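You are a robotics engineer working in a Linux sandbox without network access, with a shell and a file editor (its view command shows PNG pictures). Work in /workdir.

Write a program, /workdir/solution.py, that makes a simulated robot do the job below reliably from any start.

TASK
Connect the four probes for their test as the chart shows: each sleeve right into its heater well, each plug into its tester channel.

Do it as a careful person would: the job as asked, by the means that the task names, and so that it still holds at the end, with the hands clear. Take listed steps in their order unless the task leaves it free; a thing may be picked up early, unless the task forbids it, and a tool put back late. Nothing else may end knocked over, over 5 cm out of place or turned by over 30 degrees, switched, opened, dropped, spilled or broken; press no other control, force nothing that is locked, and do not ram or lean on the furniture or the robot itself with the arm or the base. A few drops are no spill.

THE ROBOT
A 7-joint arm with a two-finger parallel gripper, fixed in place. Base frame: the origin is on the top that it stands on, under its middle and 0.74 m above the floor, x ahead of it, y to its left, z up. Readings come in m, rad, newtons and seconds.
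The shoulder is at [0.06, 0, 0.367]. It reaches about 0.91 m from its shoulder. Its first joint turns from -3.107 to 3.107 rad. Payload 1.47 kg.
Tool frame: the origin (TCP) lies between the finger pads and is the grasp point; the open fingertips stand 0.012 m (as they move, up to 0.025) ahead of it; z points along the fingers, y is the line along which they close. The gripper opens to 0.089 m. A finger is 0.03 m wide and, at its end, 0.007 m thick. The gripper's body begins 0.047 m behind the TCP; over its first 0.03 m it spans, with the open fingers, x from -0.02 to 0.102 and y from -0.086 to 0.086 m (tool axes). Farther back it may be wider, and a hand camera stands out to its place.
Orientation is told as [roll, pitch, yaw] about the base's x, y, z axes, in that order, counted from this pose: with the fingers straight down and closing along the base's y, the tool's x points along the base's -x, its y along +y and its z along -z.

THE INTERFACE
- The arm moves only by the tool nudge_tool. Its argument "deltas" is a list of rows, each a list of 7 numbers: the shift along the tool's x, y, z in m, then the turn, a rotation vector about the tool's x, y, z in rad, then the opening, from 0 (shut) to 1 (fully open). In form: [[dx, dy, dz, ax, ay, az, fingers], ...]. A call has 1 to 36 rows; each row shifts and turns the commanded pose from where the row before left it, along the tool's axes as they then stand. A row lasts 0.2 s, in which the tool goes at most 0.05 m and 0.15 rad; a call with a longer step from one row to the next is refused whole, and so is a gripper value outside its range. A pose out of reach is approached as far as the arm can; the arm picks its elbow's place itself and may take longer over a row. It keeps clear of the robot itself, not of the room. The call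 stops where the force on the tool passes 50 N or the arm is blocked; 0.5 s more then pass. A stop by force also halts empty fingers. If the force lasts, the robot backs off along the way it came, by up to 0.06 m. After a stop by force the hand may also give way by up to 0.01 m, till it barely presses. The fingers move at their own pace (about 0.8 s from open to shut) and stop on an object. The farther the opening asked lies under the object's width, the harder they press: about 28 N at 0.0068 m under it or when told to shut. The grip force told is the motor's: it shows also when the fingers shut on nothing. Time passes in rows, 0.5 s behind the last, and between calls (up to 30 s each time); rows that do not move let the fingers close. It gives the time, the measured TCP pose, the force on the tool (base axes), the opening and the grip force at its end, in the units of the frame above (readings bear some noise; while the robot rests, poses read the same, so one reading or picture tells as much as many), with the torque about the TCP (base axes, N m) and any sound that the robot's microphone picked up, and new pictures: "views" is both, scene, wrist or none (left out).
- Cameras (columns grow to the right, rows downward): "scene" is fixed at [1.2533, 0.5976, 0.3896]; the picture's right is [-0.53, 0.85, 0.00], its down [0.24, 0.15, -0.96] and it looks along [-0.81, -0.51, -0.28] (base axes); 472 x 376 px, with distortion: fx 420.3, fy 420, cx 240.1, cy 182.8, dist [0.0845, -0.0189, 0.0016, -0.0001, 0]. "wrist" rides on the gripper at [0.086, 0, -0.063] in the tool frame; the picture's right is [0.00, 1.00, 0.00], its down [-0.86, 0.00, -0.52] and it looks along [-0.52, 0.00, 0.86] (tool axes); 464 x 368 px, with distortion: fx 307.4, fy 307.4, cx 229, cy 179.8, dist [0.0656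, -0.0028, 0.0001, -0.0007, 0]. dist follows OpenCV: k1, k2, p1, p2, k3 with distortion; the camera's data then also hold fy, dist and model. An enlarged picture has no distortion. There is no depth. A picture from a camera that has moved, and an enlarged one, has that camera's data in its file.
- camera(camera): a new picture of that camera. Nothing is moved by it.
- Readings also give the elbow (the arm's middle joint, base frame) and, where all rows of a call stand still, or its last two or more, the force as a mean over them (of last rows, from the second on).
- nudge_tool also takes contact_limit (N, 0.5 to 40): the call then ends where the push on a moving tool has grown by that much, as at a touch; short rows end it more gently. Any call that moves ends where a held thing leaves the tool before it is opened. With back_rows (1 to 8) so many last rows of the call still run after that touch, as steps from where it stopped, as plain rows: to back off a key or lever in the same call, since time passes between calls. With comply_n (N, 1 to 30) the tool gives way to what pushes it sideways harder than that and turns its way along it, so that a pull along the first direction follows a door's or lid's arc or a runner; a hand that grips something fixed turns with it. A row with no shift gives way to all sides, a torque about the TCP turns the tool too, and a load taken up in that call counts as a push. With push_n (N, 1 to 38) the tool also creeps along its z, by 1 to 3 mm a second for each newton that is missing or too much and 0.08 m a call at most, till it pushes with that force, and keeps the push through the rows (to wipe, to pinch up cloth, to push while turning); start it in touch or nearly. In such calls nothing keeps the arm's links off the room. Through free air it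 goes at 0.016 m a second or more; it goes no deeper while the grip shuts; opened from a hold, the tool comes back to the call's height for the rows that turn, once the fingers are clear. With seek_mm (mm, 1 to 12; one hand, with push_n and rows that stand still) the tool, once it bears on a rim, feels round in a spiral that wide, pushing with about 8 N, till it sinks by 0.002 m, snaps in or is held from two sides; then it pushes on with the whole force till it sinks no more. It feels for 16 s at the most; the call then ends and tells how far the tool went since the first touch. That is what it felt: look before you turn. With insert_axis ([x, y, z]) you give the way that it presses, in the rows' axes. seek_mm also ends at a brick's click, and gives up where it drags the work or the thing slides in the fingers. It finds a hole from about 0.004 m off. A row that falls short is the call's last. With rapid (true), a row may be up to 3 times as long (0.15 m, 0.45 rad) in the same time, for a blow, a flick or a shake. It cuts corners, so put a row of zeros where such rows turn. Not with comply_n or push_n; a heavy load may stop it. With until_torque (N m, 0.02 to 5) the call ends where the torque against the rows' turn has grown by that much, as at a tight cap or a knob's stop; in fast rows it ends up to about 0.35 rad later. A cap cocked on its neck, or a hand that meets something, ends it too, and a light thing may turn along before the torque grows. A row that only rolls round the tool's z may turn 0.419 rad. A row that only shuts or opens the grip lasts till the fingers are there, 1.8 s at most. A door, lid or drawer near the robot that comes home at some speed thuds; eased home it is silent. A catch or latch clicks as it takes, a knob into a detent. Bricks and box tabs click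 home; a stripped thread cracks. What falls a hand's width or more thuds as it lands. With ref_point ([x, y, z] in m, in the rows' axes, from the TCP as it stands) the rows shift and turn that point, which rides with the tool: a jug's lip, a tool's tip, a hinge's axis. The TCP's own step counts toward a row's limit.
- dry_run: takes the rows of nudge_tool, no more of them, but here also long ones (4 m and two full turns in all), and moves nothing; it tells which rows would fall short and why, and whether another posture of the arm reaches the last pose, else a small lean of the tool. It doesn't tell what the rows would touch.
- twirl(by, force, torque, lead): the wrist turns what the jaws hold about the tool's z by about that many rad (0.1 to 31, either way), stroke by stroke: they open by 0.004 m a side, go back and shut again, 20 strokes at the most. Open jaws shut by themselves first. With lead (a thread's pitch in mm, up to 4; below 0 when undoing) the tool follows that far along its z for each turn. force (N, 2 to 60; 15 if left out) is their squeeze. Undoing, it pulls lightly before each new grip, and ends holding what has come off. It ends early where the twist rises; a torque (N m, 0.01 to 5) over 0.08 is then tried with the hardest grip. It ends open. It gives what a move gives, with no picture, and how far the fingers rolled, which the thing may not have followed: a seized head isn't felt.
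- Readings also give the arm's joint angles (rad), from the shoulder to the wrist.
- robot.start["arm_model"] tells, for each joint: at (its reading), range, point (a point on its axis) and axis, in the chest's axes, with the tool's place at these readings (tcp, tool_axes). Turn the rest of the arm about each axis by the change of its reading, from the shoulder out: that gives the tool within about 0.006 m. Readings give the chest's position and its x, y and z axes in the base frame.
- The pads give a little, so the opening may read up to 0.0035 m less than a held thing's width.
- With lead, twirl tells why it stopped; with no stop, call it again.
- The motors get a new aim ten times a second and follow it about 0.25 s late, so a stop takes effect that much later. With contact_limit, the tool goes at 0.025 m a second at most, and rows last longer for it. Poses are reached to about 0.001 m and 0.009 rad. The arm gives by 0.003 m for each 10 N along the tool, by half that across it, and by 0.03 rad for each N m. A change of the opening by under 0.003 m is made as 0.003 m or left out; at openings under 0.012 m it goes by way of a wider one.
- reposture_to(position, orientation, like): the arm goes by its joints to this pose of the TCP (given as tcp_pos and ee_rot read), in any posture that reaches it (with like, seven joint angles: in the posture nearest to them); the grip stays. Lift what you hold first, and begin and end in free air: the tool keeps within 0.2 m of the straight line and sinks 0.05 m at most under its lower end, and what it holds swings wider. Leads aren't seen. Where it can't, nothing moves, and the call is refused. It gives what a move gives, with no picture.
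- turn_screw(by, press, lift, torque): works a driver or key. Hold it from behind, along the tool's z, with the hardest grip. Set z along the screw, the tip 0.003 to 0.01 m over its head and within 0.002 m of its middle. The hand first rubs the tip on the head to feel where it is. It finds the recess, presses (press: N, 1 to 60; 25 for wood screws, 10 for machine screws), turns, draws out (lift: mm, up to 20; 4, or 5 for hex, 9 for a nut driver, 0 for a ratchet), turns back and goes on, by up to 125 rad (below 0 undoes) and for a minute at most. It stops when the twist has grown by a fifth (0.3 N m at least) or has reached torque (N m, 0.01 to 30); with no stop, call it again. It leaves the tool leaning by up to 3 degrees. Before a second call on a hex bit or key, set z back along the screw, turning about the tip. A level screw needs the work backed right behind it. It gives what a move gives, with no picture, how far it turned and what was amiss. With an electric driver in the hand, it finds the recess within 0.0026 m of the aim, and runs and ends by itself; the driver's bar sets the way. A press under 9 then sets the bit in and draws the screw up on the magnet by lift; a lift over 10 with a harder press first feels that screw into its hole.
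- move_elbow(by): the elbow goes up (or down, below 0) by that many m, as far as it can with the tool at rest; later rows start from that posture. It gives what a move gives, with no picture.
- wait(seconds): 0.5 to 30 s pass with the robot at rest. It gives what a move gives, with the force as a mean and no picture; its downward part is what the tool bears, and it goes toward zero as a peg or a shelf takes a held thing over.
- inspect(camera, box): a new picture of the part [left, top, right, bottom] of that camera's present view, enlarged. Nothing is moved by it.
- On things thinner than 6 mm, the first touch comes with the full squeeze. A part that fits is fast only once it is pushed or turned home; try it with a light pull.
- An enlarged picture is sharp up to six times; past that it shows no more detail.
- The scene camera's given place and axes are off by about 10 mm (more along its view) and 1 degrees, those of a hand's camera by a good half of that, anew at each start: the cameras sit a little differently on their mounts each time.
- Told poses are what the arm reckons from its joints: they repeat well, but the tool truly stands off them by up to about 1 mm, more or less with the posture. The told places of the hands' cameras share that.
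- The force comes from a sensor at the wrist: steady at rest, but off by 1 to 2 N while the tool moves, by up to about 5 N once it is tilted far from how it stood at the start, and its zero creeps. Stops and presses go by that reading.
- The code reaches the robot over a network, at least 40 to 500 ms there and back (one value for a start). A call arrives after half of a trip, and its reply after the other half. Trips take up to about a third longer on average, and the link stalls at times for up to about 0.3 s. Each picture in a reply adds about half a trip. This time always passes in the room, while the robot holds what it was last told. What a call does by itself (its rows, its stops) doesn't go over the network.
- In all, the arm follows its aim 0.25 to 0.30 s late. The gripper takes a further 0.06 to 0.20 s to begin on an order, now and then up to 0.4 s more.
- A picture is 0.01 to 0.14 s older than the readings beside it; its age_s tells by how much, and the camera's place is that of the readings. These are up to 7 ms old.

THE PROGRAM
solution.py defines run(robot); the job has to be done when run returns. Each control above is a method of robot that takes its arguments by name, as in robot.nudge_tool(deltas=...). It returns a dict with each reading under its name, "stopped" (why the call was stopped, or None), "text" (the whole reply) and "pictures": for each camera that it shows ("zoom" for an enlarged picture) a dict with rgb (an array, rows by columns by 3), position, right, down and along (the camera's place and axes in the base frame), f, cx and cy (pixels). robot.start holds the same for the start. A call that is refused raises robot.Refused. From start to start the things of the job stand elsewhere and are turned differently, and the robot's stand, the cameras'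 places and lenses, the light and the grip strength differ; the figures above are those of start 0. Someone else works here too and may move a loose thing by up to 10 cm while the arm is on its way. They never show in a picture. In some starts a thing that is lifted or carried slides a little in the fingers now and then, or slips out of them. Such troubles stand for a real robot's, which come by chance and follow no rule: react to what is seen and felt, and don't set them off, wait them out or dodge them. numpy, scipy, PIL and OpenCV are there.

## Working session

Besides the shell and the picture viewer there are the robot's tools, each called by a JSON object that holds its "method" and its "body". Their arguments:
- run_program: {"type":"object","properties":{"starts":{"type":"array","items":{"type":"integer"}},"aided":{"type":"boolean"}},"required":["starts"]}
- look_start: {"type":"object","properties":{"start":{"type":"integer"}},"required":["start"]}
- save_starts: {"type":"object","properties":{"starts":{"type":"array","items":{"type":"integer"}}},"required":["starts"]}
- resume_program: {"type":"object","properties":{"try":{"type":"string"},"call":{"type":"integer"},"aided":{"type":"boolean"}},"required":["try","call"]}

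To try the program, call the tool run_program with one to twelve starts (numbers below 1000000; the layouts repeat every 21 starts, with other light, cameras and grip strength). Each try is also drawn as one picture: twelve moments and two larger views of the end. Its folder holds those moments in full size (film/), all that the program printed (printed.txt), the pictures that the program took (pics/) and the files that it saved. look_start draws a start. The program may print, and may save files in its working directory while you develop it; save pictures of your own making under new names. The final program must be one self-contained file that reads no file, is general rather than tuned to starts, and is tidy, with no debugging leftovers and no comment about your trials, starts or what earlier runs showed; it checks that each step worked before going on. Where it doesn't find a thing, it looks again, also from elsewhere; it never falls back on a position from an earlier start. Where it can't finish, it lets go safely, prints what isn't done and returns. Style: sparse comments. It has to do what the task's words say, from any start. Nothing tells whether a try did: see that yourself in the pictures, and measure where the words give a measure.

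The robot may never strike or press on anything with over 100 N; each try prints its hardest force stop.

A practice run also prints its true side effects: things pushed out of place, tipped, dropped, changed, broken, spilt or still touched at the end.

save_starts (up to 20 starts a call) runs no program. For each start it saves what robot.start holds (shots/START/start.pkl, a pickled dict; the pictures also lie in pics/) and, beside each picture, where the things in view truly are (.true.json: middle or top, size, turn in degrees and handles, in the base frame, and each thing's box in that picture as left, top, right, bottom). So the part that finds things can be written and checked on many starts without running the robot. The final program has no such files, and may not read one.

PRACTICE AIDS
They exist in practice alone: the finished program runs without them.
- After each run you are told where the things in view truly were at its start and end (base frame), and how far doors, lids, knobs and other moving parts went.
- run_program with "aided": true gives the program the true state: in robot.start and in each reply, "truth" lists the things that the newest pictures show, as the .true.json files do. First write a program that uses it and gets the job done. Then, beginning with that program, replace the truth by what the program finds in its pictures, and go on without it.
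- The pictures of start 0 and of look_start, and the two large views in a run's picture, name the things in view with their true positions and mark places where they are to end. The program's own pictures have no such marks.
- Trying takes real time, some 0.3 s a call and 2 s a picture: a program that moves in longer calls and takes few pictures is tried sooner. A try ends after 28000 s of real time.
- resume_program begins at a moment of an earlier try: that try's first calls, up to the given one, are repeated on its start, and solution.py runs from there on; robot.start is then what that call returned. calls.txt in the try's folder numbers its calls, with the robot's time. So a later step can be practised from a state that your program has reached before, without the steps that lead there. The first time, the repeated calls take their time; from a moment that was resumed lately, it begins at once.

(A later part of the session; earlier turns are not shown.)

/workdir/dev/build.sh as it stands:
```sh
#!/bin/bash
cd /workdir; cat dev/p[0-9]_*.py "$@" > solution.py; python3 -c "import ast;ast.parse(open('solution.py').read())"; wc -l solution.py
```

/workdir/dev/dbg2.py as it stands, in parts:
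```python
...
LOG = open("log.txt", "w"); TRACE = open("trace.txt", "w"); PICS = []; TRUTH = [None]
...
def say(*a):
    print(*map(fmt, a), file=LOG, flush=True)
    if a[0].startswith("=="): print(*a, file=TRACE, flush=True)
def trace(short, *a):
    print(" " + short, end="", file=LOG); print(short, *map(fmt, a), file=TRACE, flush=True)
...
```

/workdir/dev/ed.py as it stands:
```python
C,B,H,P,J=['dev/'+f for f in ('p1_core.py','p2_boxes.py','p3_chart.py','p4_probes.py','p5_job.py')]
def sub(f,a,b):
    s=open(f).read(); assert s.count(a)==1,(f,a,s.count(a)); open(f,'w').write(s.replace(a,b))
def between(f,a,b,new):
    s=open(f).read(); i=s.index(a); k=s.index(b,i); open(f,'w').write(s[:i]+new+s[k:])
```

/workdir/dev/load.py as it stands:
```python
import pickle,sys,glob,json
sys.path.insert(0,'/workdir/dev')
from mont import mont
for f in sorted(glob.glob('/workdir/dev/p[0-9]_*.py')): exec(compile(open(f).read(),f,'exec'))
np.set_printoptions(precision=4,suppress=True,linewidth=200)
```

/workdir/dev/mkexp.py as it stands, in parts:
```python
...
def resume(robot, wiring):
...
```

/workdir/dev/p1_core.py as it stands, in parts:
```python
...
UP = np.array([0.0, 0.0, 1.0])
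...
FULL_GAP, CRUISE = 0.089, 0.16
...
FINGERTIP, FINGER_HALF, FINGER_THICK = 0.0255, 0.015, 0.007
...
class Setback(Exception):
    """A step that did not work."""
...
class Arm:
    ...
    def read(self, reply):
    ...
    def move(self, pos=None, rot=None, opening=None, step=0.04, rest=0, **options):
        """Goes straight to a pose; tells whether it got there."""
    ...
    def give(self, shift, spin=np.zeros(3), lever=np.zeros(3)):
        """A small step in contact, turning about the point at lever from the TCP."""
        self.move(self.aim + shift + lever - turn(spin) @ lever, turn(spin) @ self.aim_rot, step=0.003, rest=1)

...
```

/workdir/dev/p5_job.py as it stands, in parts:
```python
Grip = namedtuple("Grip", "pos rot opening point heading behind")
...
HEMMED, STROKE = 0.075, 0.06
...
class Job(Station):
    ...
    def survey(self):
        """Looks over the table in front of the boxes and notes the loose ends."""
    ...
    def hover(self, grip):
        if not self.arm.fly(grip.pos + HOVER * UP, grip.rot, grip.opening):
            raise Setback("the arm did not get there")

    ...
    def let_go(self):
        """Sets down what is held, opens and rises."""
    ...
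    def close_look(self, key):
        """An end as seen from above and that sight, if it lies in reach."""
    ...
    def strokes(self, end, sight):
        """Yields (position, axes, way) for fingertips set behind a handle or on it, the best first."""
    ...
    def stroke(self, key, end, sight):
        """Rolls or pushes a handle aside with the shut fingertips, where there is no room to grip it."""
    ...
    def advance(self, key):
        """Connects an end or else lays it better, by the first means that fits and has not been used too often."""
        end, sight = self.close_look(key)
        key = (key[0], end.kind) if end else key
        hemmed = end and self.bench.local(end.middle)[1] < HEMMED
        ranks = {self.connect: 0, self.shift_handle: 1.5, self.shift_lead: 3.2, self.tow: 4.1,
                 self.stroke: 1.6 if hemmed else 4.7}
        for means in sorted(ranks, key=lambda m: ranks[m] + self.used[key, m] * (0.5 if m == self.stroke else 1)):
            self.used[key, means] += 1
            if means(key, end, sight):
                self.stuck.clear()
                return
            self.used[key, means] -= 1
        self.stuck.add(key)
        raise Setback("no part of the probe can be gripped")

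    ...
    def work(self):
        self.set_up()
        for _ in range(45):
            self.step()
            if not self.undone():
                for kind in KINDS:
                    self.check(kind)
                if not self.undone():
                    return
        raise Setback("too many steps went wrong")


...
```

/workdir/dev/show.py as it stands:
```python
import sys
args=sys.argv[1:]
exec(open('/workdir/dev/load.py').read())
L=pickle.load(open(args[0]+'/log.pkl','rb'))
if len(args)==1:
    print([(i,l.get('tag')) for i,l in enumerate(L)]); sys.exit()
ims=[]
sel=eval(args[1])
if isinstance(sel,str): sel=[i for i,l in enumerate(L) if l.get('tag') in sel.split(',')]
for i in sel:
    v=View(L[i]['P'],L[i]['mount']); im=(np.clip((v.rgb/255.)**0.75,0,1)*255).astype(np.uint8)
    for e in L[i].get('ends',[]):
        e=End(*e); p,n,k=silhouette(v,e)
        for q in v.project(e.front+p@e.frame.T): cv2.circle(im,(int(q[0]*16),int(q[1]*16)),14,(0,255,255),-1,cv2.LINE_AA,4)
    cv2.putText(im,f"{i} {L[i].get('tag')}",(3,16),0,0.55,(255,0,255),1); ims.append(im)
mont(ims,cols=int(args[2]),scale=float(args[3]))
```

```bash
cd /workdir; sed -n 4,45p runs/022_start5/log.txt | cut -c1-220; python3 dev/show.py runs/022_start5 "[18,20,23,26,29,32,33,36]" 4 0.8
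```

```text
 [14] [15]loose gs(659,80,4) rs(732,141,0) bp(229,252,178) rp(330,-12,-134) bs(673,195,-18) gp(211,62,-177) ys(780,245,4) yp(338,177,-170)
== 62s red plug 0  call 53
 [16]  above ('red', 'plug') plug [329.8 -59.3] -134 0.64 None False
  stroke [-6.1 10.3 6.5] [-0.508  0.862 -0.   ] touch [0.3 -0.2 -1.4]
  stroked [-28.1 49.7 -11.8] [1.1 -3.9 8.7] None
 [17] [18]loose rp(330,-11,-133) bp(229,252,178) gp(210,62,-168) rs(732,141,-0) gs(659,79,3) bs(674,195,-18) ys(780,245,3) yp(338,177,-171)
== 98s red plug 0  call 72
 [19]  above ('red', 'plug') plug [329.3 -58.6] -133 0.64 None False
  stroke [-6.1 10.3 6.5] [-0.508  0.862 -0.   ] touch [-1.4 0.6 -1.6]
  stroked [-30.8 50.9 -11.7] [0.3 -1.4 5.5] None
 [20] [21]loose gs(658,79,3) bp(229,252,178) rs(732,142,4) bs(674,195,-18) gp(210,62,-168) rp(329,-10,-133) ys(780,247,8) yp(338,177,-170)
== 134s red plug 1  call 91
 [22]  above ('red', 'plug') plug [328.3 -57.2] -134 0.67 None False
  stroke [-4.1 6.9 6.5] [-0.508  0.862 -0.   ] touch [-0.464  0.21  -0.652]
  stroked [-29.2 49.0 -11.9] [1.0 -4.0 8.5] None
 [23] [24]loose bp(229,253,178) gs(658,79,3) gp(210,63,-168) rp(328,-8,-134) bs(674,195,-18) rs(732,143,4) ys(780,245,4) yp(338,177,-170)
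== 170s red plug 2  call 110
 [25]  above ('red', 'plug') plug [328.2 -56.0] -133 0.67 None False
  stroke [-4.1 6.9 6.5] [-0.508  0.862 -0.   ] touch [ 0.571  0.36  -0.852]
  stroked [-27.4 49.7 -11.6] [1.8 -3.5 6.0] None
 [26] [27]loose bp(229,253,178) rs(732,141,-0) gs(659,79,2) gp(210,63,-169) rp(334,-13,-130) bs(674,195,-18) yp(338,178,-171) ys(781,245,4)
== 205s red plug 3  call 129
 [28]  above ('red', 'plug') plug [333.1 -60.4] -131 0.66 None False
 [29]  lead [0.462 0.062 0.007] -148.0 0.176
  landing [0.405 0.069 0.   ] [-162.6 -15.0] room 0.03864782385848172 behind 0.17620657595560915
  shift [0.52  0.105 0.024] -148.0 0.17620657595560915 0.0 0.0245
  down [1.3 -0.2 1.5] stopped in row 13: the force o [-0.4  0.1  0.3]
  gap 0.0032
  short [-0.786  0.392 -0.7  ] [0.1 0.3 0.4] stopped in row 16: the force on the tool changed by as much 
 [30] [31]loose bp(229,252,178) gp(210,62,-169) rs(791,146,-7) rp(367,59,-144) bs(673,195,-18) gs(658,79,3) ys(780,245,4) yp(338,177,-171)
== 253s red plug 4  call 152
 [32]  above ('red', 'plug') plug [366.5 12.6] -144 0.82 (0.0317, 0.027, 0.02, 0.0, 0.0) False
  landing [0.405 0.069 0.   ] [-158.8 -15.0] room 0.03500424970499042 behind 0.02
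  landing [0.48  0.084 0.   ] [-153.8 0.0] room 0.03561119001059347 behind 0.031
  shift [0.426 0.077 0.032] -144.0 0.02 0.0 0.0317
  down [-0.047 -0.462 -0.328] None [-0.2  0.3 -0.5]
  gap 0.0128
 [33] [34]loose rp(405,113,-154) bp(229,252,178) gp(210,63,-169) rs(825,135,-24) bs(673,195,-18) gs(658,79,2) ys(780,245,4) yp(338,177,-171)
== 295s green sleeve 0  call 172
 [35]  above ('green', 'sleeve') sleeve [658.3 35.7] 5 0.84 (0.0281, 0.037, 0.02, -20.0, 0.0) True
 [36]< [-0.1 1.1 -1.0] tilt 90 >  near [658.2 35.9 8.0] [5.6 -0.9] 0.58 1.0
  down [ 0.399 -0.396  0.672] None [-0.2  0.  -0.3]
```

View /tmp/m.png

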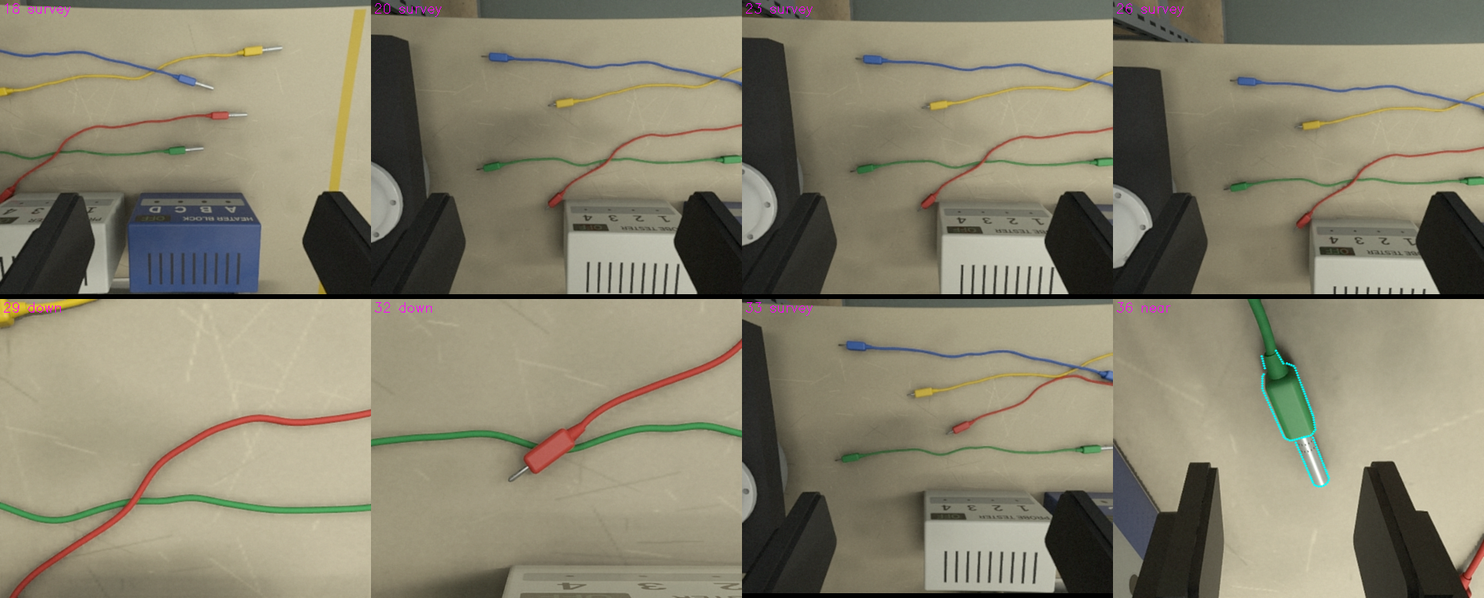

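```bash
cd /workdir; python3 - <<'EOF'
exec(open('dev/ed.py').read())
between(J,"    def stroke(self, key, end, sight):","    def advance(",'''    def stroke(self, key, end, sight):
        """Draws or pushes a handle aside with the shut fingertips, where there is no room to grip it."""
        pos, rot, way = next(self.strokes(end, sight), [None] * 3) if end else [None] * 3
        if pos is None:
            return False
        arm = self.arm
        self.hover(Grip(pos, rot, 0, *[None] * 3))
        arm.move(pos + 0.02 * UP, contact_limit=6, step=0.005, rest=1)
        unloaded = arm.wrench[0]
        if not arm.stopped:
            arm.move(pos + 0.002 * UP, contact_limit=3, step=0.002, rest=1)
        say("  stroke", (pos + FINGERTIP * rot[:, 2] - end.middle) * 1000, way, "touch", (arm.pos - pos) * 1000) #D
        if arm.pos[2] - pos[2] > 0.016:
            raise Setback("something is in the fingers' way")
        for _ in range(50):
            force, gone = arm.wrench[0] - unloaded, arm.pos - pos
            trace(f"{gone @ way * 1000:.0f},{gone[2] * 1000:.0f}:{force[2]:.0f}", gone * 1000, force) #D
            if gone @ way > STROKE - 0.002 or gone[2] < -0.005 or np.linalg.norm(force) > 15:
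                break
            arm.give(0.002 * way * (force[2] > 1.5) + np.clip(0.0002 * (force[2] - 3.5), -0.001, 0.001) * UP)
            if arm.stopped:
                break
        say("  stroked", (arm.pos - pos) * 1000, arm.wrench[0], arm.stopped) #D
        arm.move(arm.aim + 0.02 * UP, step=0.01)
        return True

''')
EOF
cat > dev/e4.py <<'EOF'
def run(robot):
    j = resume(robot, [0,1,2,3,2,0,3,1]); a = j.arm; JOB.append(j); a.opening = FULL_GAP
    j.survey()
    for i in range(2):
        end, sight = j.close_look(KEY)
        j.stroke(KEY, end, sight); j.let_go(); j.survey()
    LOG.flush(); print(open("log.txt").read())
EOF
for s in 0 9 33; do grep -n "^==" runs/022_start$s/log.txt | head -8; done; grep -n -B3 "stroke \[" runs/022_start4/log.txt | cut -c1-200 | head -60
(echo 'KEY=("red","plug")'; cat dev/e4.py) > /tmp/e.py; python3 dev/mkexp.py runs/022_start5 16 /tmp/e.py
```

```text
5:== 57s green sleeve 0  call 57
13:== 108s yellow plug 0  call 80
19:== 136s yellow plug 0  call 97
25:== 166s yellow plug 1  call 114
32:== 195s yellow plug 2  call 131
39:== 236s green plug 0  call 151
47:== 281s green sleeve 0  call 174
59:== 342s green plug 0  call 220
5:== 50s yellow sleeve 0  call 48
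13:== 91s green plug 0  call 68
21:== 136s red sleeve 0  call 91
33:== 204s red plug 0  call 139
39:== 232s red plug 0  call 156
44:== 263s red plug 1  call 173
56:== 318s green sleeve 0  call 213
69:== 384s green plug 0  call 258
5:== 82s green plug 0  call 54
11:== 117s green plug 0  call 71
17:== 150s green plug 1  call 88
23:== 185s red sleeve 0  call 105
28:== 222s red sleeve 0  call 122
36:== 268s green plug 2  call 142
44:== 310s red sleeve 1  call 159
56:== 392s red plug 0  call 207
65- [43] [44]loose bp(207,138,-174) bs(653,177,-2) rp(354,137,-180) ys(831,96,-1) yp(383,127,176)
66-== 413s red plug 0  call 245
67- [45]  above ('red', 'plug') plug [353.8 189.5] -179 0.78 None False
68:  stroke [0.0 27.0 -6.5] [-0.0 -1.0 -0.0] touch [1.1 -0.0 2.7]
--
82- [53] [54]loose bp(207,135,162) rp(362,85,-157) bs(643,178,12) ys(724,145,-3) yp(384,75,159)
83-== 514s yellow plug 0  call 296
84- [55]  above ('yellow', 'plug') plug [383.6 128.5] 160 0.7 None False
85:  stroke [6.9 4.0 6.5] [ 0.866  0.5   -0.   ] touch [0.7 -0.3 6.9]
--
87- [56] [57]loose bp(207,135,162) bs(643,178,11) rp(364,87,-159) ys(724,145,-4) yp(385,74,156)
88-== 546s yellow plug 0  call 313
89- [58]  above ('yellow', 'plug') plug [385.0 127.5] 156 0.7 None False
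90:  stroke [6.9 4.0 6.5] [ 0.866  0.5   -0.   ] touch [-0.0 -0.3 6.1]
--
92- [59] [60]loose rp(364,87,-159) bp(207,135,162) bs(643,178,9) ys(724,145,-4) yp(384,71,155)
93-== 579s yellow plug 1  call 331
94- [61]  above ('yellow', 'plug') plug [384.1 124.1] 156 0.7 None False
95:  stroke [6.9 4.0 6.5] [ 0.866  0.5   -0.   ] touch [1.2 -0.4 6.1]
--
97- [62] [63]loose bp(207,135,163) rp(364,86,-158) bs(643,178,9) ys(724,144,-7) yp(384,69,154)
98-== 611s yellow plug 2  call 348
99- [64]  above ('yellow', 'plug') plug [383.8 122.5] 155 0.7 None False
100:  stroke [6.9 4.0 6.5] [ 0.866  0.5   -0.   ] touch [0.0 0.4 7.2]
--
102- [65] [66]loose rp(366,88,-162) bp(207,135,163) bs(643,178,9) ys(724,146,-4) yp(385,70,153)
103-== 642s yellow plug 3  call 365
104- [67]  above ('yellow', 'plug') plug [384.8 124.1] 152 0.7 None False
105: [68]  stroke [6.9 4.0 6.5] [ 0.866  0.5   -0.   ] touch [1.0 0.1 6.2]
--
239- [130] [131]loose yp(421,222,131) ys(692,222,70)
240-== 1383s yellow sleeve 6  call 752
241- [132]  above ('yellow', 'sleeve') sleeve [692.8 275.7] 70 0.75 (0.0281, 0.027, 0.02, 0.0, 0.0) False
242:  stroke [23.4 -13.5 -6.5] [-0.866  0.5   -0.   ] touch [-0.2 -0.9 -0.3]
```

{"method": "resume_program", "body": {"try": "022_start5", "call": 53}}

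```text
start 5: the program ran to its end; ended at 174 s after 80 calls; force stops 0; side effects: none; picture: runs/026_start5/film.png
truly, at the start (base frame, m): red probe lead middle [0.515, 0.057, 0.004]; red probe sleeve middle [0.734, 0.098, 0.007], turned 44.0 degrees; red jack plug middle [0.335, -0.052, 0.007], turned 179.0 degrees; blue probe lead middle [0.454, 0.191, 0.003]; blue probe sleeve middle [0.676, 0.152, 0.006], turned -17.0 degrees; blue jack plug middle [0.238, 0.206, 0.007], turned -124.0 degrees; green probe lead middle [0.436, 0.024, 0.003]; green probe sleeve middle [0.66, 0.037, 0.007], turned 6.0 degrees; green jack plug middle [0.219, 0.015, 0.007], turned 178.0 degrees; yellow probe lead middle [0.56, 0.169, 0.003]; yellow probe sleeve middle [0.783, 0.202, 0.007], turned 1.0 degrees; yellow jack plug middle [0.346, 0.132, 0.007], turned -174.0 degrees
truly, at the end (base frame, m): red probe lead middle [0.515, 0.058, 0.004]; red probe sleeve middle [0.734, 0.098, 0.007], turned 46.0 degrees; red jack plug middle [0.332, -0.048, 0.007], turned 178.0 degrees; blue probe lead middle [0.454, 0.191, 0.003]; blue probe sleeve middle [0.676, 0.152, 0.006], turned -17.0 degrees; blue jack plug middle [0.238, 0.206, 0.007], turned -124.0 degrees; green probe lead middle [0.436, 0.024, 0.003]; green probe sleeve middle [0.66, 0.037, 0.007], turned 6.0 degrees; green jack plug middle [0.219, 0.015, 0.007], turned 178.0 degrees; yellow probe lead middle [0.56, 0.169, 0.003]; yellow probe sleeve middle [0.783, 0.202, 0.007], turned 1.0 degrees; yellow jack plug middle [0.346, 0.132, 0.007], turned -174.0 degrees; test chart middle [0.628, -0.309, 0.173], turned 180.0 degrees
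 [0] [1]loose bp(229,253,177) gp(212,61,-177) rp(331,-12,-133) rs(731,143,4) bs(673,195,-18) gs(659,80,3) ys(780,245,4) yp(338,177,-171)
 [2]  above ('red', 'plug') plug [329.9 -59.7] -134 0.64 None False
  stroke [-6.1 10.3 6.5] [-0.508  0.862 -0.   ] touch [0.2 0.5 2.2]
 0,2:0 0,1:0 0,1:0 0,0:0 0,-1:0 0,-1:0 0,-1:2 2,-1:4 3,-2:4 7,-2:-0 7,-2:3 8,-2:4 11,-2:3 13,-3:0 13,-3:3 15,-3:3 17,-4:2 19,-4:0 19,-5:0 19,-6:0  stroked [-9.9 16.2 -5.7] [ 0.   0.3 -0.3] None
 [3] [4]loose rs(732,141,0) gs(659,80,4) bp(229,252,178) bs(673,195,-18) rp(329,-9,-134) gp(211,62,-179) ys(780,245,4) yp(338,177,-171)
 [5]  above ('red', 'plug') plug [328.5 -56.7] -134 0.67 None False
  stroke [-4.1 6.9 6.5] [-0.508  0.862 -0.   ] touch [-0.0 -0.6 1.1]
 -0,1:0 -0,1:0 -0,0:0 0,-1:1 0,-1:1 0,-1:4 2,-1:5 4,-1:0 4,-1:3 6,-1:4 7,-2:3 11,-2:0 11,-2:2 12,-2:4 13,-2:4 17,-3:3 18,-3:0 18,-4:0 18,-4:0 18,-5:0 18,-6:0  stroked [-9.2 15.6 -6.2] [ 0.1 -0.2 -0.1] None
 [6] [7]loose bp(229,252,178) gs(659,80,4) rp(328,-8,-135) bs(673,195,-18) rs(732,143,4) gp(211,62,-178) ys(780,245,4) yp(338,177,-170)
```

```bash
cd /workdir; grep -h "stroke" runs/022_start{11,32,1}/log.txt | cut -c1-150; python3 - <<'EOF'
exec(open('dev/ed.py').read())
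sub(J,"ranks[m] + self.used[key, m] * (0.5 if m == self.stroke else 1)","ranks[m] + self.used[key, m]")
EOF
sed -n 12,15p runs/022_start0/log.txt | cut -c1-100;  sed -n 32,35p runs/022_start9/log.txt | cut -c1-100; sed -n 4,7p runs/022_start33/log.txt | cut -c1-100
(echo 'KEY=("yellow","plug")'; cat dev/e4.py) > /tmp/e.py; python3 dev/mkexp.py runs/022_start0 20 /tmp/e.py
```

```text
  stroke [-0.0 -2.0 6.5] [0.0 1.0 -0.0] touch [-1.0 0.4 -1.3]
  stroked [-0.4 59.4 -4.7] [ 0.  -0.2 -0.1] None
  stroke [-0.0 -2.0 6.5] [0.0 1.0 -0.0] touch [-0.8 0.1 -1.0]
  stroked [-0.7 59.9 -3.8] [ 0.3 -0.5  0.4] None
  stroke [-0.0 -12.0 6.5] [0.0 1.0 -0.0] touch [-0.146 -0.456 -0.038]
  stroked [-0.2 60.9 -1.4] [-0.4 -1.1 3.8] None
 [18] [19]loose rp(218,189,166) bp(210,226,174) gp(368,62,170) yp(422,33,-167) rs(652,74,-18) ys(859
== 108s yellow plug 0  call 80
 [20]  above ('yellow', 'plug') plug [421.8 37.6] -167 0.77 None False
  stroke [0.0 -12.0 6.5] [-0.0 1.0 -0.0] touch [-0.373  0.396 -0.338]
 [26] [27]loose bp(219,214,-171) gp(323,163,169) gs(766,97,-3) bs(663,280,7) ys(741,150,11) rp(309,9
== 204s red plug 0  call 139
 [28]  above ('red', 'plug') plug [310.2 99.0] -164 0.81 None False
  stroke [-0.0 -8.0 6.5] [-0.0 -1.0 -0.0] touch [-0.3 -0.2 -1.0]
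 [14] [15]loose bp(259,272,-179) rp(162,51,178) gs(825,99,7) rs(611,33,-4) gp(381,27,-169) bs(709,27
== 82s green plug 0  call 54
 [16]  above ('green', 'plug') plug [380.7 182.3] -168 0.76 None False
  stroke [0.0 -7.0 6.5] [-0.0 1.0 -0.0] touch [ 0.299  0.79  -0.238]
```

{"method": "resume_program", "body": {"try": "022_start0", "call": 80}}

```text
start 0: the program ran to its end; ended at 237 s after 111 calls; force stops 0; side effects: none; picture: runs/027_start0/film.png
truly, at the start (base frame, m): red probe lead middle [0.436, 0.138, 0.003]; red probe sleeve middle [0.655, 0.08, 0.007], turned 163.0 degrees; red jack plug middle [0.227, 0.193, 0.007], turned 141.0 degrees; blue probe lead middle [0.434, 0.207, 0.003]; blue probe sleeve middle [0.659, 0.183, 0.007], turned -6.0 degrees; blue jack plug middle [0.218, 0.23, 0.007], turned 179.0 degrees; green probe lead middle [0.576, 0.043, 0.003]; green probe sleeve middle [0.8, 0.012, 0.007], turned -2.0 degrees; green jack plug middle [0.361, 0.073, 0.007], turned 163.0 degrees; yellow probe lead middle [0.643, 0.079, 0.003]; yellow probe sleeve middle [0.862, 0.127, 0.007], turned 10.0 degrees; yellow jack plug middle [0.43, 0.039, 0.007], turned -171.0 degrees
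truly, at the end (base frame, m): red probe lead middle [0.436, 0.148, 0.003]; red probe sleeve middle [0.651, 0.083, 0.007], turned 164.0 degrees; red jack plug middle [0.226, 0.193, 0.007], turned 135.0 degrees; blue probe lead middle [0.434, 0.208, 0.003]; blue probe sleeve middle [0.659, 0.183, 0.007], turned -82.0 degrees; blue jack plug middle [0.219, 0.23, 0.007], turned -149.0 degrees; green probe lead middle [0.543, 0.141, 0.004]; green probe sleeve middle [0.714, 0.133, 0.007], turned 29.0 degrees; green jack plug middle [0.389, 0.165, 0.007], turned -135.0 degrees; yellow probe lead middle [0.641, 0.096, 0.003]; yellow probe sleeve middle [0.862, 0.128, 0.007], turned 5.0 degrees; yellow jack plug middle [0.427, 0.117, 0.007], turned 169.0 degrees; test chart middle [0.579, -0.251, 0.173], turned 174.0 degrees
 [0] [1]loose rp(218,189,166) bp(210,226,174) gp(368,62,170) yp(422,33,-167) rs(652,74,-18) ys(859,122,13) bs(656,177,-10) gs(700,129,-33)
 [2]  above ('yellow', 'plug') plug [421.7 37.6] -167 0.77 None False
  stroke [0.0 -12.0 6.5] [-0.0 1.0 -0.0] touch [0.4 -0.1 2.2]
 -0,2:-0 -0,2:-0 -0,1:-0 -0,0:0 0,-1:1 0,-1:1 0,-1:3 1,-0:4 3,-0:3 5,-0:3 8,-0:3 9,-0:3 11,-0:4 13,-0:5 15,-0:4 17,0:3 19,-0:3 21,-0:3 23,-0:3 25,-0:3 27,-0:3 30,-0:3 31,-0:6 33,-0:3 36,-0:3 38,-0:3 39,-0:3 42,-0:4 43,-0:3 46,-0:3 48,-0:3 50,-0:5 52,-0:3 54,-0:3 56,-0:3 58,-0:3 59,-0:5  stroked [0.2 59.1 -0.1] [-0.4 -2.4 5.7] None
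 [3] [4]loose rp(218,189,166) bp(209,225,174) gp(371,123,158) rs(651,74,-18) yp(419,80,-178) gs(705,128,-35) ys(861,122,16) bs(657,179,-8)
 [5]  above ('yellow', 'plug') plug [418.3 84.3] -177 0.8 (0.0317, 0.027, 0.02, 0.0, 0.0) False
  stroke [0.1 -27.0 -6.5] [-0.0 1.0 -0.0] touch [0.2 -0.3 2.4]
 -0,2:-0 -0,2:-0 -0,1:0 -0,0:0 -0,0:0 -0,-0:2 0,-0:4 3,-0:4 4,-0:3 7,-0:3 9,-0:4 11,-0:4 13,-0:4 15,-0:4 17,-0:3 19,-0:4 21,-0:4 23,-0:4 25,-0:4 28,0:4 30,-0:3 31,-0:4 33,-0:4 35,-0:4 38,-0:4 40,-0:4 42,-0:1 41,-0:3 43,-0:3 45,-0:3 46,-0:3 49,0:3 51,-0:4 53,-0:4 55,0:4 58,-0:4 59,-0:4  stroked [0.3 59.1 -0.0] [-0.8 -2.6 4.1] None
 [6] [7]loose bp(210,226,174) rp(218,189,170) rs(649,77,-17) gp(381,164,146) yp(418,113,169) gs(711,127,-34) ys(859,122,18) bs(657,177,-12)
```

```bash
cd /workdir; ls shots/33 2>/dev/null || echo none; sed -i 's/for i in range(2)/for i in range(1)/' dev/e4.py; (echo 'KEY=("red","plug")'; cat dev/e4.py) > /tmp/e.py; python3 dev/mkexp.py runs/022_start9 28 /tmp/e.py
```

```text
none
```

{"method": "resume_program", "body": {"try": "022_start9", "call": 139}}

```text
start 9: the program ran to its end; ended at 280 s after 63 calls; force stops 0; side effects: none; picture: runs/028_start9/film.png
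truly, at the start (base frame, m): red probe lead middle [0.432, 0.127, 0.003]; red probe sleeve middle [0.652, 0.179, 0.007], turned 27.0 degrees; red jack plug middle [0.221, 0.079, 0.007], turned 173.0 degrees; blue probe lead middle [0.44, 0.253, 0.003]; blue probe sleeve middle [0.664, 0.286, 0.007], turned 9.0 degrees; blue jack plug middle [0.226, 0.221, 0.007], turned -166.0 degrees; green probe lead middle [0.55, 0.085, 0.004]; green probe sleeve middle [0.773, 0.104, 0.007], turned 45.0 degrees; green jack plug middle [0.336, 0.065, 0.007], turned 95.0 degrees; yellow probe lead middle [0.51, 0.087, 0.003]; yellow probe sleeve middle [0.734, 0.062, 0.007], turned -5.0 degrees; yellow jack plug middle [0.296, 0.116, 0.007], turned 174.0 degrees
truly, at the end (base frame, m): red probe lead middle [0.528, 0.103, 0.014]; red probe sleeve middle [0.68, 0.004, 0.045], turned 113.0 degrees; red jack plug middle [0.323, 0.07, 0.007], turned 115.0 degrees; blue probe lead middle [0.44, 0.253, 0.003]; blue probe sleeve middle [0.664, 0.286, 0.007], turned 9.0 degrees; blue jack plug middle [0.226, 0.221, 0.007], turned -166.0 degrees; green probe lead middle [0.543, 0.123, 0.004]; green probe sleeve middle [0.767, 0.102, 0.007], turned 31.0 degrees; green jack plug middle [0.331, 0.166, 0.007], turned 132.0 degrees; yellow probe lead middle [0.519, 0.123, 0.005]; yellow probe sleeve middle [0.742, 0.154, 0.007], turned -15.0 degrees; yellow jack plug middle [0.303, 0.117, 0.007], turned -118.0 degrees; test chart middle [0.55, -0.239, 0.173], turned -178.0 degrees
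 [0] [1]loose bp(219,214,-172) gs(766,97,-3) gp(323,163,169) bs(663,280,6) ys(741,148,7) rp(310,93,-165) yp(297,111,-179)
 [2]  above ('red', 'plug') plug [310.0 98.7] -164 0.81 None False
  stroke [-0.0 -8.0 6.5] [-0.0 -1.0 -0.0] touch [0.3 -0.2 2.5]
 0,3:-0 0,3:-0 0,1:0 0,0:0 0,0:0 0,-1:0 0,-1:3 2,-1:3 3,-1:4 5,-1:3 7,-1:3 9,-1:4 11,-1:4 14,-1:1 14,-1:4 15,-1:4 17,-1:4 20,-1:4 22,-1:4 24,-1:4 26,-1:3 27,-1:4 30,-1:5 33,-1:5 34,-1:1 34,-1:4 35,-1:4 37,-1:3 39,-1:4 41,-1:4 43,-0:5 46,-1:2 48,-1:3 50,-1:3 52,-2:1 52,-3:0 52,-3:-0 52,-4:-0 52,-5:0 52,-5:0 52,-5:2  stroked [-0.4 -52.2 -5.2] [0.3 0.1 2.3] None
 [3] [4]loose bp(219,214,-171) rp(315,61,-158) gp(324,163,164) gs(765,97,-3) bs(663,280,7) ys(741,150,11) yp(295,111,178)
```

```bash
cd /workdir; cat dev/p2_boxes.py dev/p3_chart.py; cat dev/brief.py; cat dev/sum.sh
```

```text
class Box:
    """The heater or the tester: the middle of its row of holes and the heading into them."""

    def __init__(self, middle, heading):
        self.middle, self.heading = np.array(middle, float), heading

    @property
    def inward(self):
        return level(self.heading)

    @property
    def right(self):
        return level(self.heading - np.pi / 2)

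    @property
    def holes(self):
        return self.middle + np.outer(np.arange(4) - 1.5, self.right) * HOLE_PITCH

    def at(self, right, out, z):
        return at_height(self.middle + right * self.right - out * self.inward, z)

    def local(self, points):
        """Points as (to the right of the middle, out from the face, height)."""
        return (points - at_height(self.middle, 0)) @ np.array([self.right, -self.inward, UP]).T

    def corners(self, low, high):
        return np.array([self.at(*corner) for corner in itertools.product(*zip(low, high))])


def dark_spots(view, diameter):
    """Middles of round dark spots up to about that many pixels across."""
    grey = cv2.GaussianBlur(view.rgb.astype(np.float32).mean(2), (0, 0), max(0.7, diameter / 22))
    size = int(diameter * 1.5) // 2 * 2 + 5
    ground = cv2.morphologyEx(grey, cv2.MORPH_CLOSE, cv2.getStructuringElement(cv2.MORPH_ELLIPSE, (size, size)))
    depth = 1 - grey / np.maximum(ground, 12)
    count, labels, stats, _ = cv2.connectedComponentsWithStats((depth > 0.25).astype(np.uint8))
    spots = []
    for i in range(1, count):
        x, y, w, h, area = stats[i]
        if area < max(3, 0.012 * diameter ** 2) or max(w, h) > size or area < 0.5 * w * h or max(w, h) > 3 * min(w, h):
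            continue
        if x < 2 or y < 2 or x + w > view.width - 2 or y + h > view.height - 2:
            continue
        window = np.s_[y - 1:y + h + 1, x - 1:x + w + 1]
        peak = depth[window][labels[window] == i].max()
        weight = np.clip(depth[window] / peak - 0.3, 0, 0.4)
        row, col = ndimage.center_of_mass(weight)
        spots.append((x - 1 + col, y - 1 + row))
    return np.array(spots).reshape(-1, 2)


def find_boxes(view):
    """Rows of four holes in a picture: {kind of probe end: (box, pixels of its holes)}."""
    middle = view.on_plane([view.width / 2, view.height / 2], HOLE_Z * UP)
    pixels = dark_spots(view, 0.011 * abs(view.scale(middle)))
    pixels = pixels[view.rays(pixels)[:, 2] < -0.15]
    found, best = {}, {}
    if len(pixels) < 4:
        return found
    points = view.on_plane(pixels, HOLE_Z * UP)
    tree = cKDTree(points)
    for i, j in tree.query_pairs(3 * HOLE_PITCH * 1.09):
        if np.linalg.norm(points[j] - points[i]) < 3 * HOLE_PITCH * 0.91:
            continue
        if np.cross(points[j] - points[i], points[i] - view.pos)[2] < 0:
            i, j = j, i
        miss, row = tree.query(np.linspace(points[i], points[j], 4))
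        if miss.max() > 0.0015:
            continue
        along = points[j] - points[i]
        box = Box(points[row].mean(0), np.arctan2(along[1], along[0]) + np.pi / 2)
        between = box.middle + np.outer([-1, 0, 1], box.right) * HOLE_PITCH
        strip = view.sample(np.vstack([between + dz * UP for dz in (-0.006, 0, 0.006)])).astype(float)
        body = np.median(view.sample(between - 0.024 * UP), 0) + 4.0
        grey, holes = strip.mean(1), lookup(view.rgb, pixels[row]).mean(1)
        tint = (body[2] / body[0]) / ((np.median(strip[:, 2]) + 4) / (np.median(strip[:, 0]) + 4))
        flaw = np.ptp(grey) / grey.mean()
        if flaw > 0.5 or holes.max() > 0.8 * np.median(grey) or (tint < 1.6 and body.mean() < 1.1 * grey.mean()):
            continue
        kind = "sleeve" if tint > 1.6 else "plug"
        if flaw + miss.max() * 300 < best.get(kind, np.inf):
            found[kind], best[kind] = (box, pixels[row]), flaw + miss.max() * 300
    return found


def calibrate(boxes, sightings, mount):
    """Fits both boxes and the camera's mount to sightings (view, kind, pixels); gives the rms miss in m."""
    kinds = list(boxes)

    def misses(values):
        mount[:] = values[:6]
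        for i, kind in enumerate(kinds):
            x, y, boxes[kind].heading = values[7 + 3 * i:10 + 3 * i]
            boxes[kind].middle = np.array([x, y, values[6]])
        return np.concatenate([((view.project(boxes[kind].holes) - pixels) / view.scale(boxes[kind].middle)).ravel()
                               for view, kind, pixels in sightings])

    def residuals(values):
        return np.r_[misses(values) / 0.0005, values[:3] / 0.015, values[3:6] / 0.008, (values[6] - HOLE_Z) / 0.0003]

    first = np.r_[mount, HOLE_Z, np.ravel([[*boxes[k].middle[:2], boxes[k].heading] for k in kinds])]
    fit = least_squares(residuals, first, loss="soft_l1", x_scale=0.01)
    return np.sqrt(np.mean(misses(fit.x) ** 2))


def tints(rgb, blur=0.7):
    """How strongly each pixel shows each probe colour, in the order of COLOURS; over 1 counts."""
    r, g, b = np.moveaxis(cv2.GaussianBlur(rgb.astype(np.float32), (0, 0), blur), -1, 0)

    def lead(high, low):
        return (high - low) / (high + low + 14)

    return np.stack([lead(r, np.maximum(g, b)) / 0.2, lead(b, np.maximum(r, g)) / 0.11,
                     lead(g, np.maximum(r, b)) / 0.11,
                     np.minimum(lead(np.minimum(r, g), b) / 0.32, 2 + 10 * lead(r, g))], -1).astype(np.float32)


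def glyph(ink):
    """The letter or digit that stands on a patch's middle line, scaled to a standard size, or None."""
    count, labels, stats, _ = cv2.connectedComponentsWithStats((ink > 0.5).astype(np.uint8))
    rows, cols = ink.shape
    whole = [(area, i) for i, (x, y, w, h, area) in enumerate(stats)
             if i and 0 < x < cols - w and 0 < y < rows - h and h > 0.45 * rows]
    if not whole:
        return None
    y, x = np.nonzero(labels == max(whole)[1])
    grid = np.meshgrid(np.linspace(-2.2, 2.2, 24) * x.std() + x.mean(), np.linspace(y.min(), y.max(), 24))
    shape = cv2.GaussianBlur(lookup(np.clip(ink, 0, 1).astype(np.float32), np.dstack(grid)), (0, 0), 1.2).ravel()
    return unit(shape - shape.mean())


def read_labels(view, box):
    """The glyphs over a box's holes, or None."""
    across, up = np.meshgrid(np.arange(-0.016, 0.016, 0.0005), np.arange(0.0405, 0.014, -0.0005))
    glyphs = []
    for hole in box.holes:
        red = view.sample(hole + across[..., None] * box.right + up[..., None] * UP)[..., 0].astype(float)
        ink = np.abs(red - np.median(red))
        glyphs.append(glyph(ink / max(np.percentile(ink, 93), 1)))
    return None if any(g is None for g in glyphs) else np.array(glyphs)


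def chart_rows(sheet):
    """Left and right handle of each colour's drawing on an upright picture of the chart (1 px a mm), or None."""
    rows = []
    for tint in np.moveaxis(tints(sheet), -1, 0):
        solid = cv2.morphologyEx((tint > 1).astype(np.uint8), cv2.MORPH_OPEN, np.ones((10, 10)))
        _, _, stats, middles = cv2.connectedComponentsWithStats(solid)
        blocks = middles[(stats[:, 2] < 55) & (stats[:, 3] < stats[:, 2])]
        pairs = [(abs(b[1] - a[1]), *a, *b) for a in blocks for b in blocks
                 if 100 < b[0] - a[0] < 250 and abs(b[1] - a[1]) < 40]
        if not pairs:
            return None
        rows.append(min(pairs)[1:])
    return np.reshape(rows, (4, 2, 2))


def read_chart(sheet, labels):
    """{(colour, kind of end): number of its hole}, by matching the chart's glyphs to the boxes' labels, or None."""
    rows = chart_rows(sheet)
    if rows is None:
        return None
    paper = sheet.max(2).astype(np.float32)
    slants = np.polyfit([0, 1], [np.polyfit(rows[:, side, 1], rows[:, side, 0], 1)[0] for side in (0, 1)], 1)
    wiring = {}
    for kind, place in (("sleeve", -0.47), ("plug", 1.43)):
        along, down = np.meshgrid(place + np.linspace(-0.16, 0.16, 80), np.linspace(-0.16, 0.16, 80))
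        column, likeness = unit(np.array([np.polyval(slants, place), 1])), []
        for left, right in rows:
            patch = lookup(paper, left + along[..., None] * (right - left)
                           + down[..., None] * column * np.linalg.norm(right - left))
            dark, light = np.percentile(patch, [3, 70])
            shape = glyph((light - patch) / max(light - dark, 1))
            if shape is None:
                return None
            likeness.append(labels[kind] @ shape)
        ranked = sorted((np.array(likeness)[range(4), order].sum(), order) for order in itertools.permutations(range(4)))
        if ranked[-1][0] < 2.0 or ranked[-1][0] - ranked[-2][0] < 0.06:
            return None
        wiring.update({(colour, kind): hole for colour, hole in zip(COLOURS, ranked[-1][1])})
    return wiring
import sys,glob,re
for r in sorted(glob.glob(sys.argv[1]+'_*'),key=lambda r:int(r.split('start')[1])):
    out=[]
    try: T=open(r+'/log.txt').read()
    except Exception: print(r,'no log'); continue
    for blk in T.split('== ')[1:]:
        h=blk.split(); k=h[1][0]+h[2][0]; ev=''
        if 'PROUD' in blk.split('\n')[0]: ev+='P'
        if '  stroke ' in blk: ev+='S'
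        elif '  shift ' in blk: ev+='L' if '  lead ' in blk else 'T' if blk.count(' above ')>1 or (' above ' in blk and h[2] not in blk.split(' above ')[1][:22]) else 'H'
        for m in re.findall(r'feed \[.*?\] (snap|NOSNAP)',blk): ev+='+' if m=='snap' else '-'
        if 'seek' in blk: ev+='s'
        if blk.count('  poise ')>1: ev+='r'*(blk.count('  poise ')-1)
        if 'LOST' in blk: ev+='!LOST'
        if 'HEARD' in blk: ev+='!'+re.search(r'HEARD heard: (.*)',blk).group(1)[:12]
        if 'STOP' in blk: ev+='!STOP'
        m=re.search(r'SETBACK (.*)',blk)
        if m: ev+='('+' '.join(m.group(1).split()[-3:])+')'
        out.append(k+ev)
    print(r.split('start')[1]+':',' '.join(out),'|',' '.join(T.strip().split('\n')[-1].split()[:2]))
#!/bin/bash
# compact log of one run
grep -v "^  down\|^  gap\|  seat\|^  raw\|^  hole\|  near \|  grip \|  poise \|^rms\|^chart" $1/log.txt | sed 's/ [-0-9.:]* *[-0-9.: ]*  feed/ feed/; s/above ([^)]*)/above/; s/room \([0-9.]\{5\}\)[0-9]* behind \([0-9.]\{1,5\}\)[0-9]*/room \1 behind \2/' | cut -c1-${2:-170}
```

```bash
cd /workdir; python3 - <<'EOF'
exec(open('dev/ed.py').read())
sub(J,"for _ in range(45):","for _ in range(70):")
EOF
dev/build.sh dev/dbg2.py
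```

```text
1460 solution.py
```

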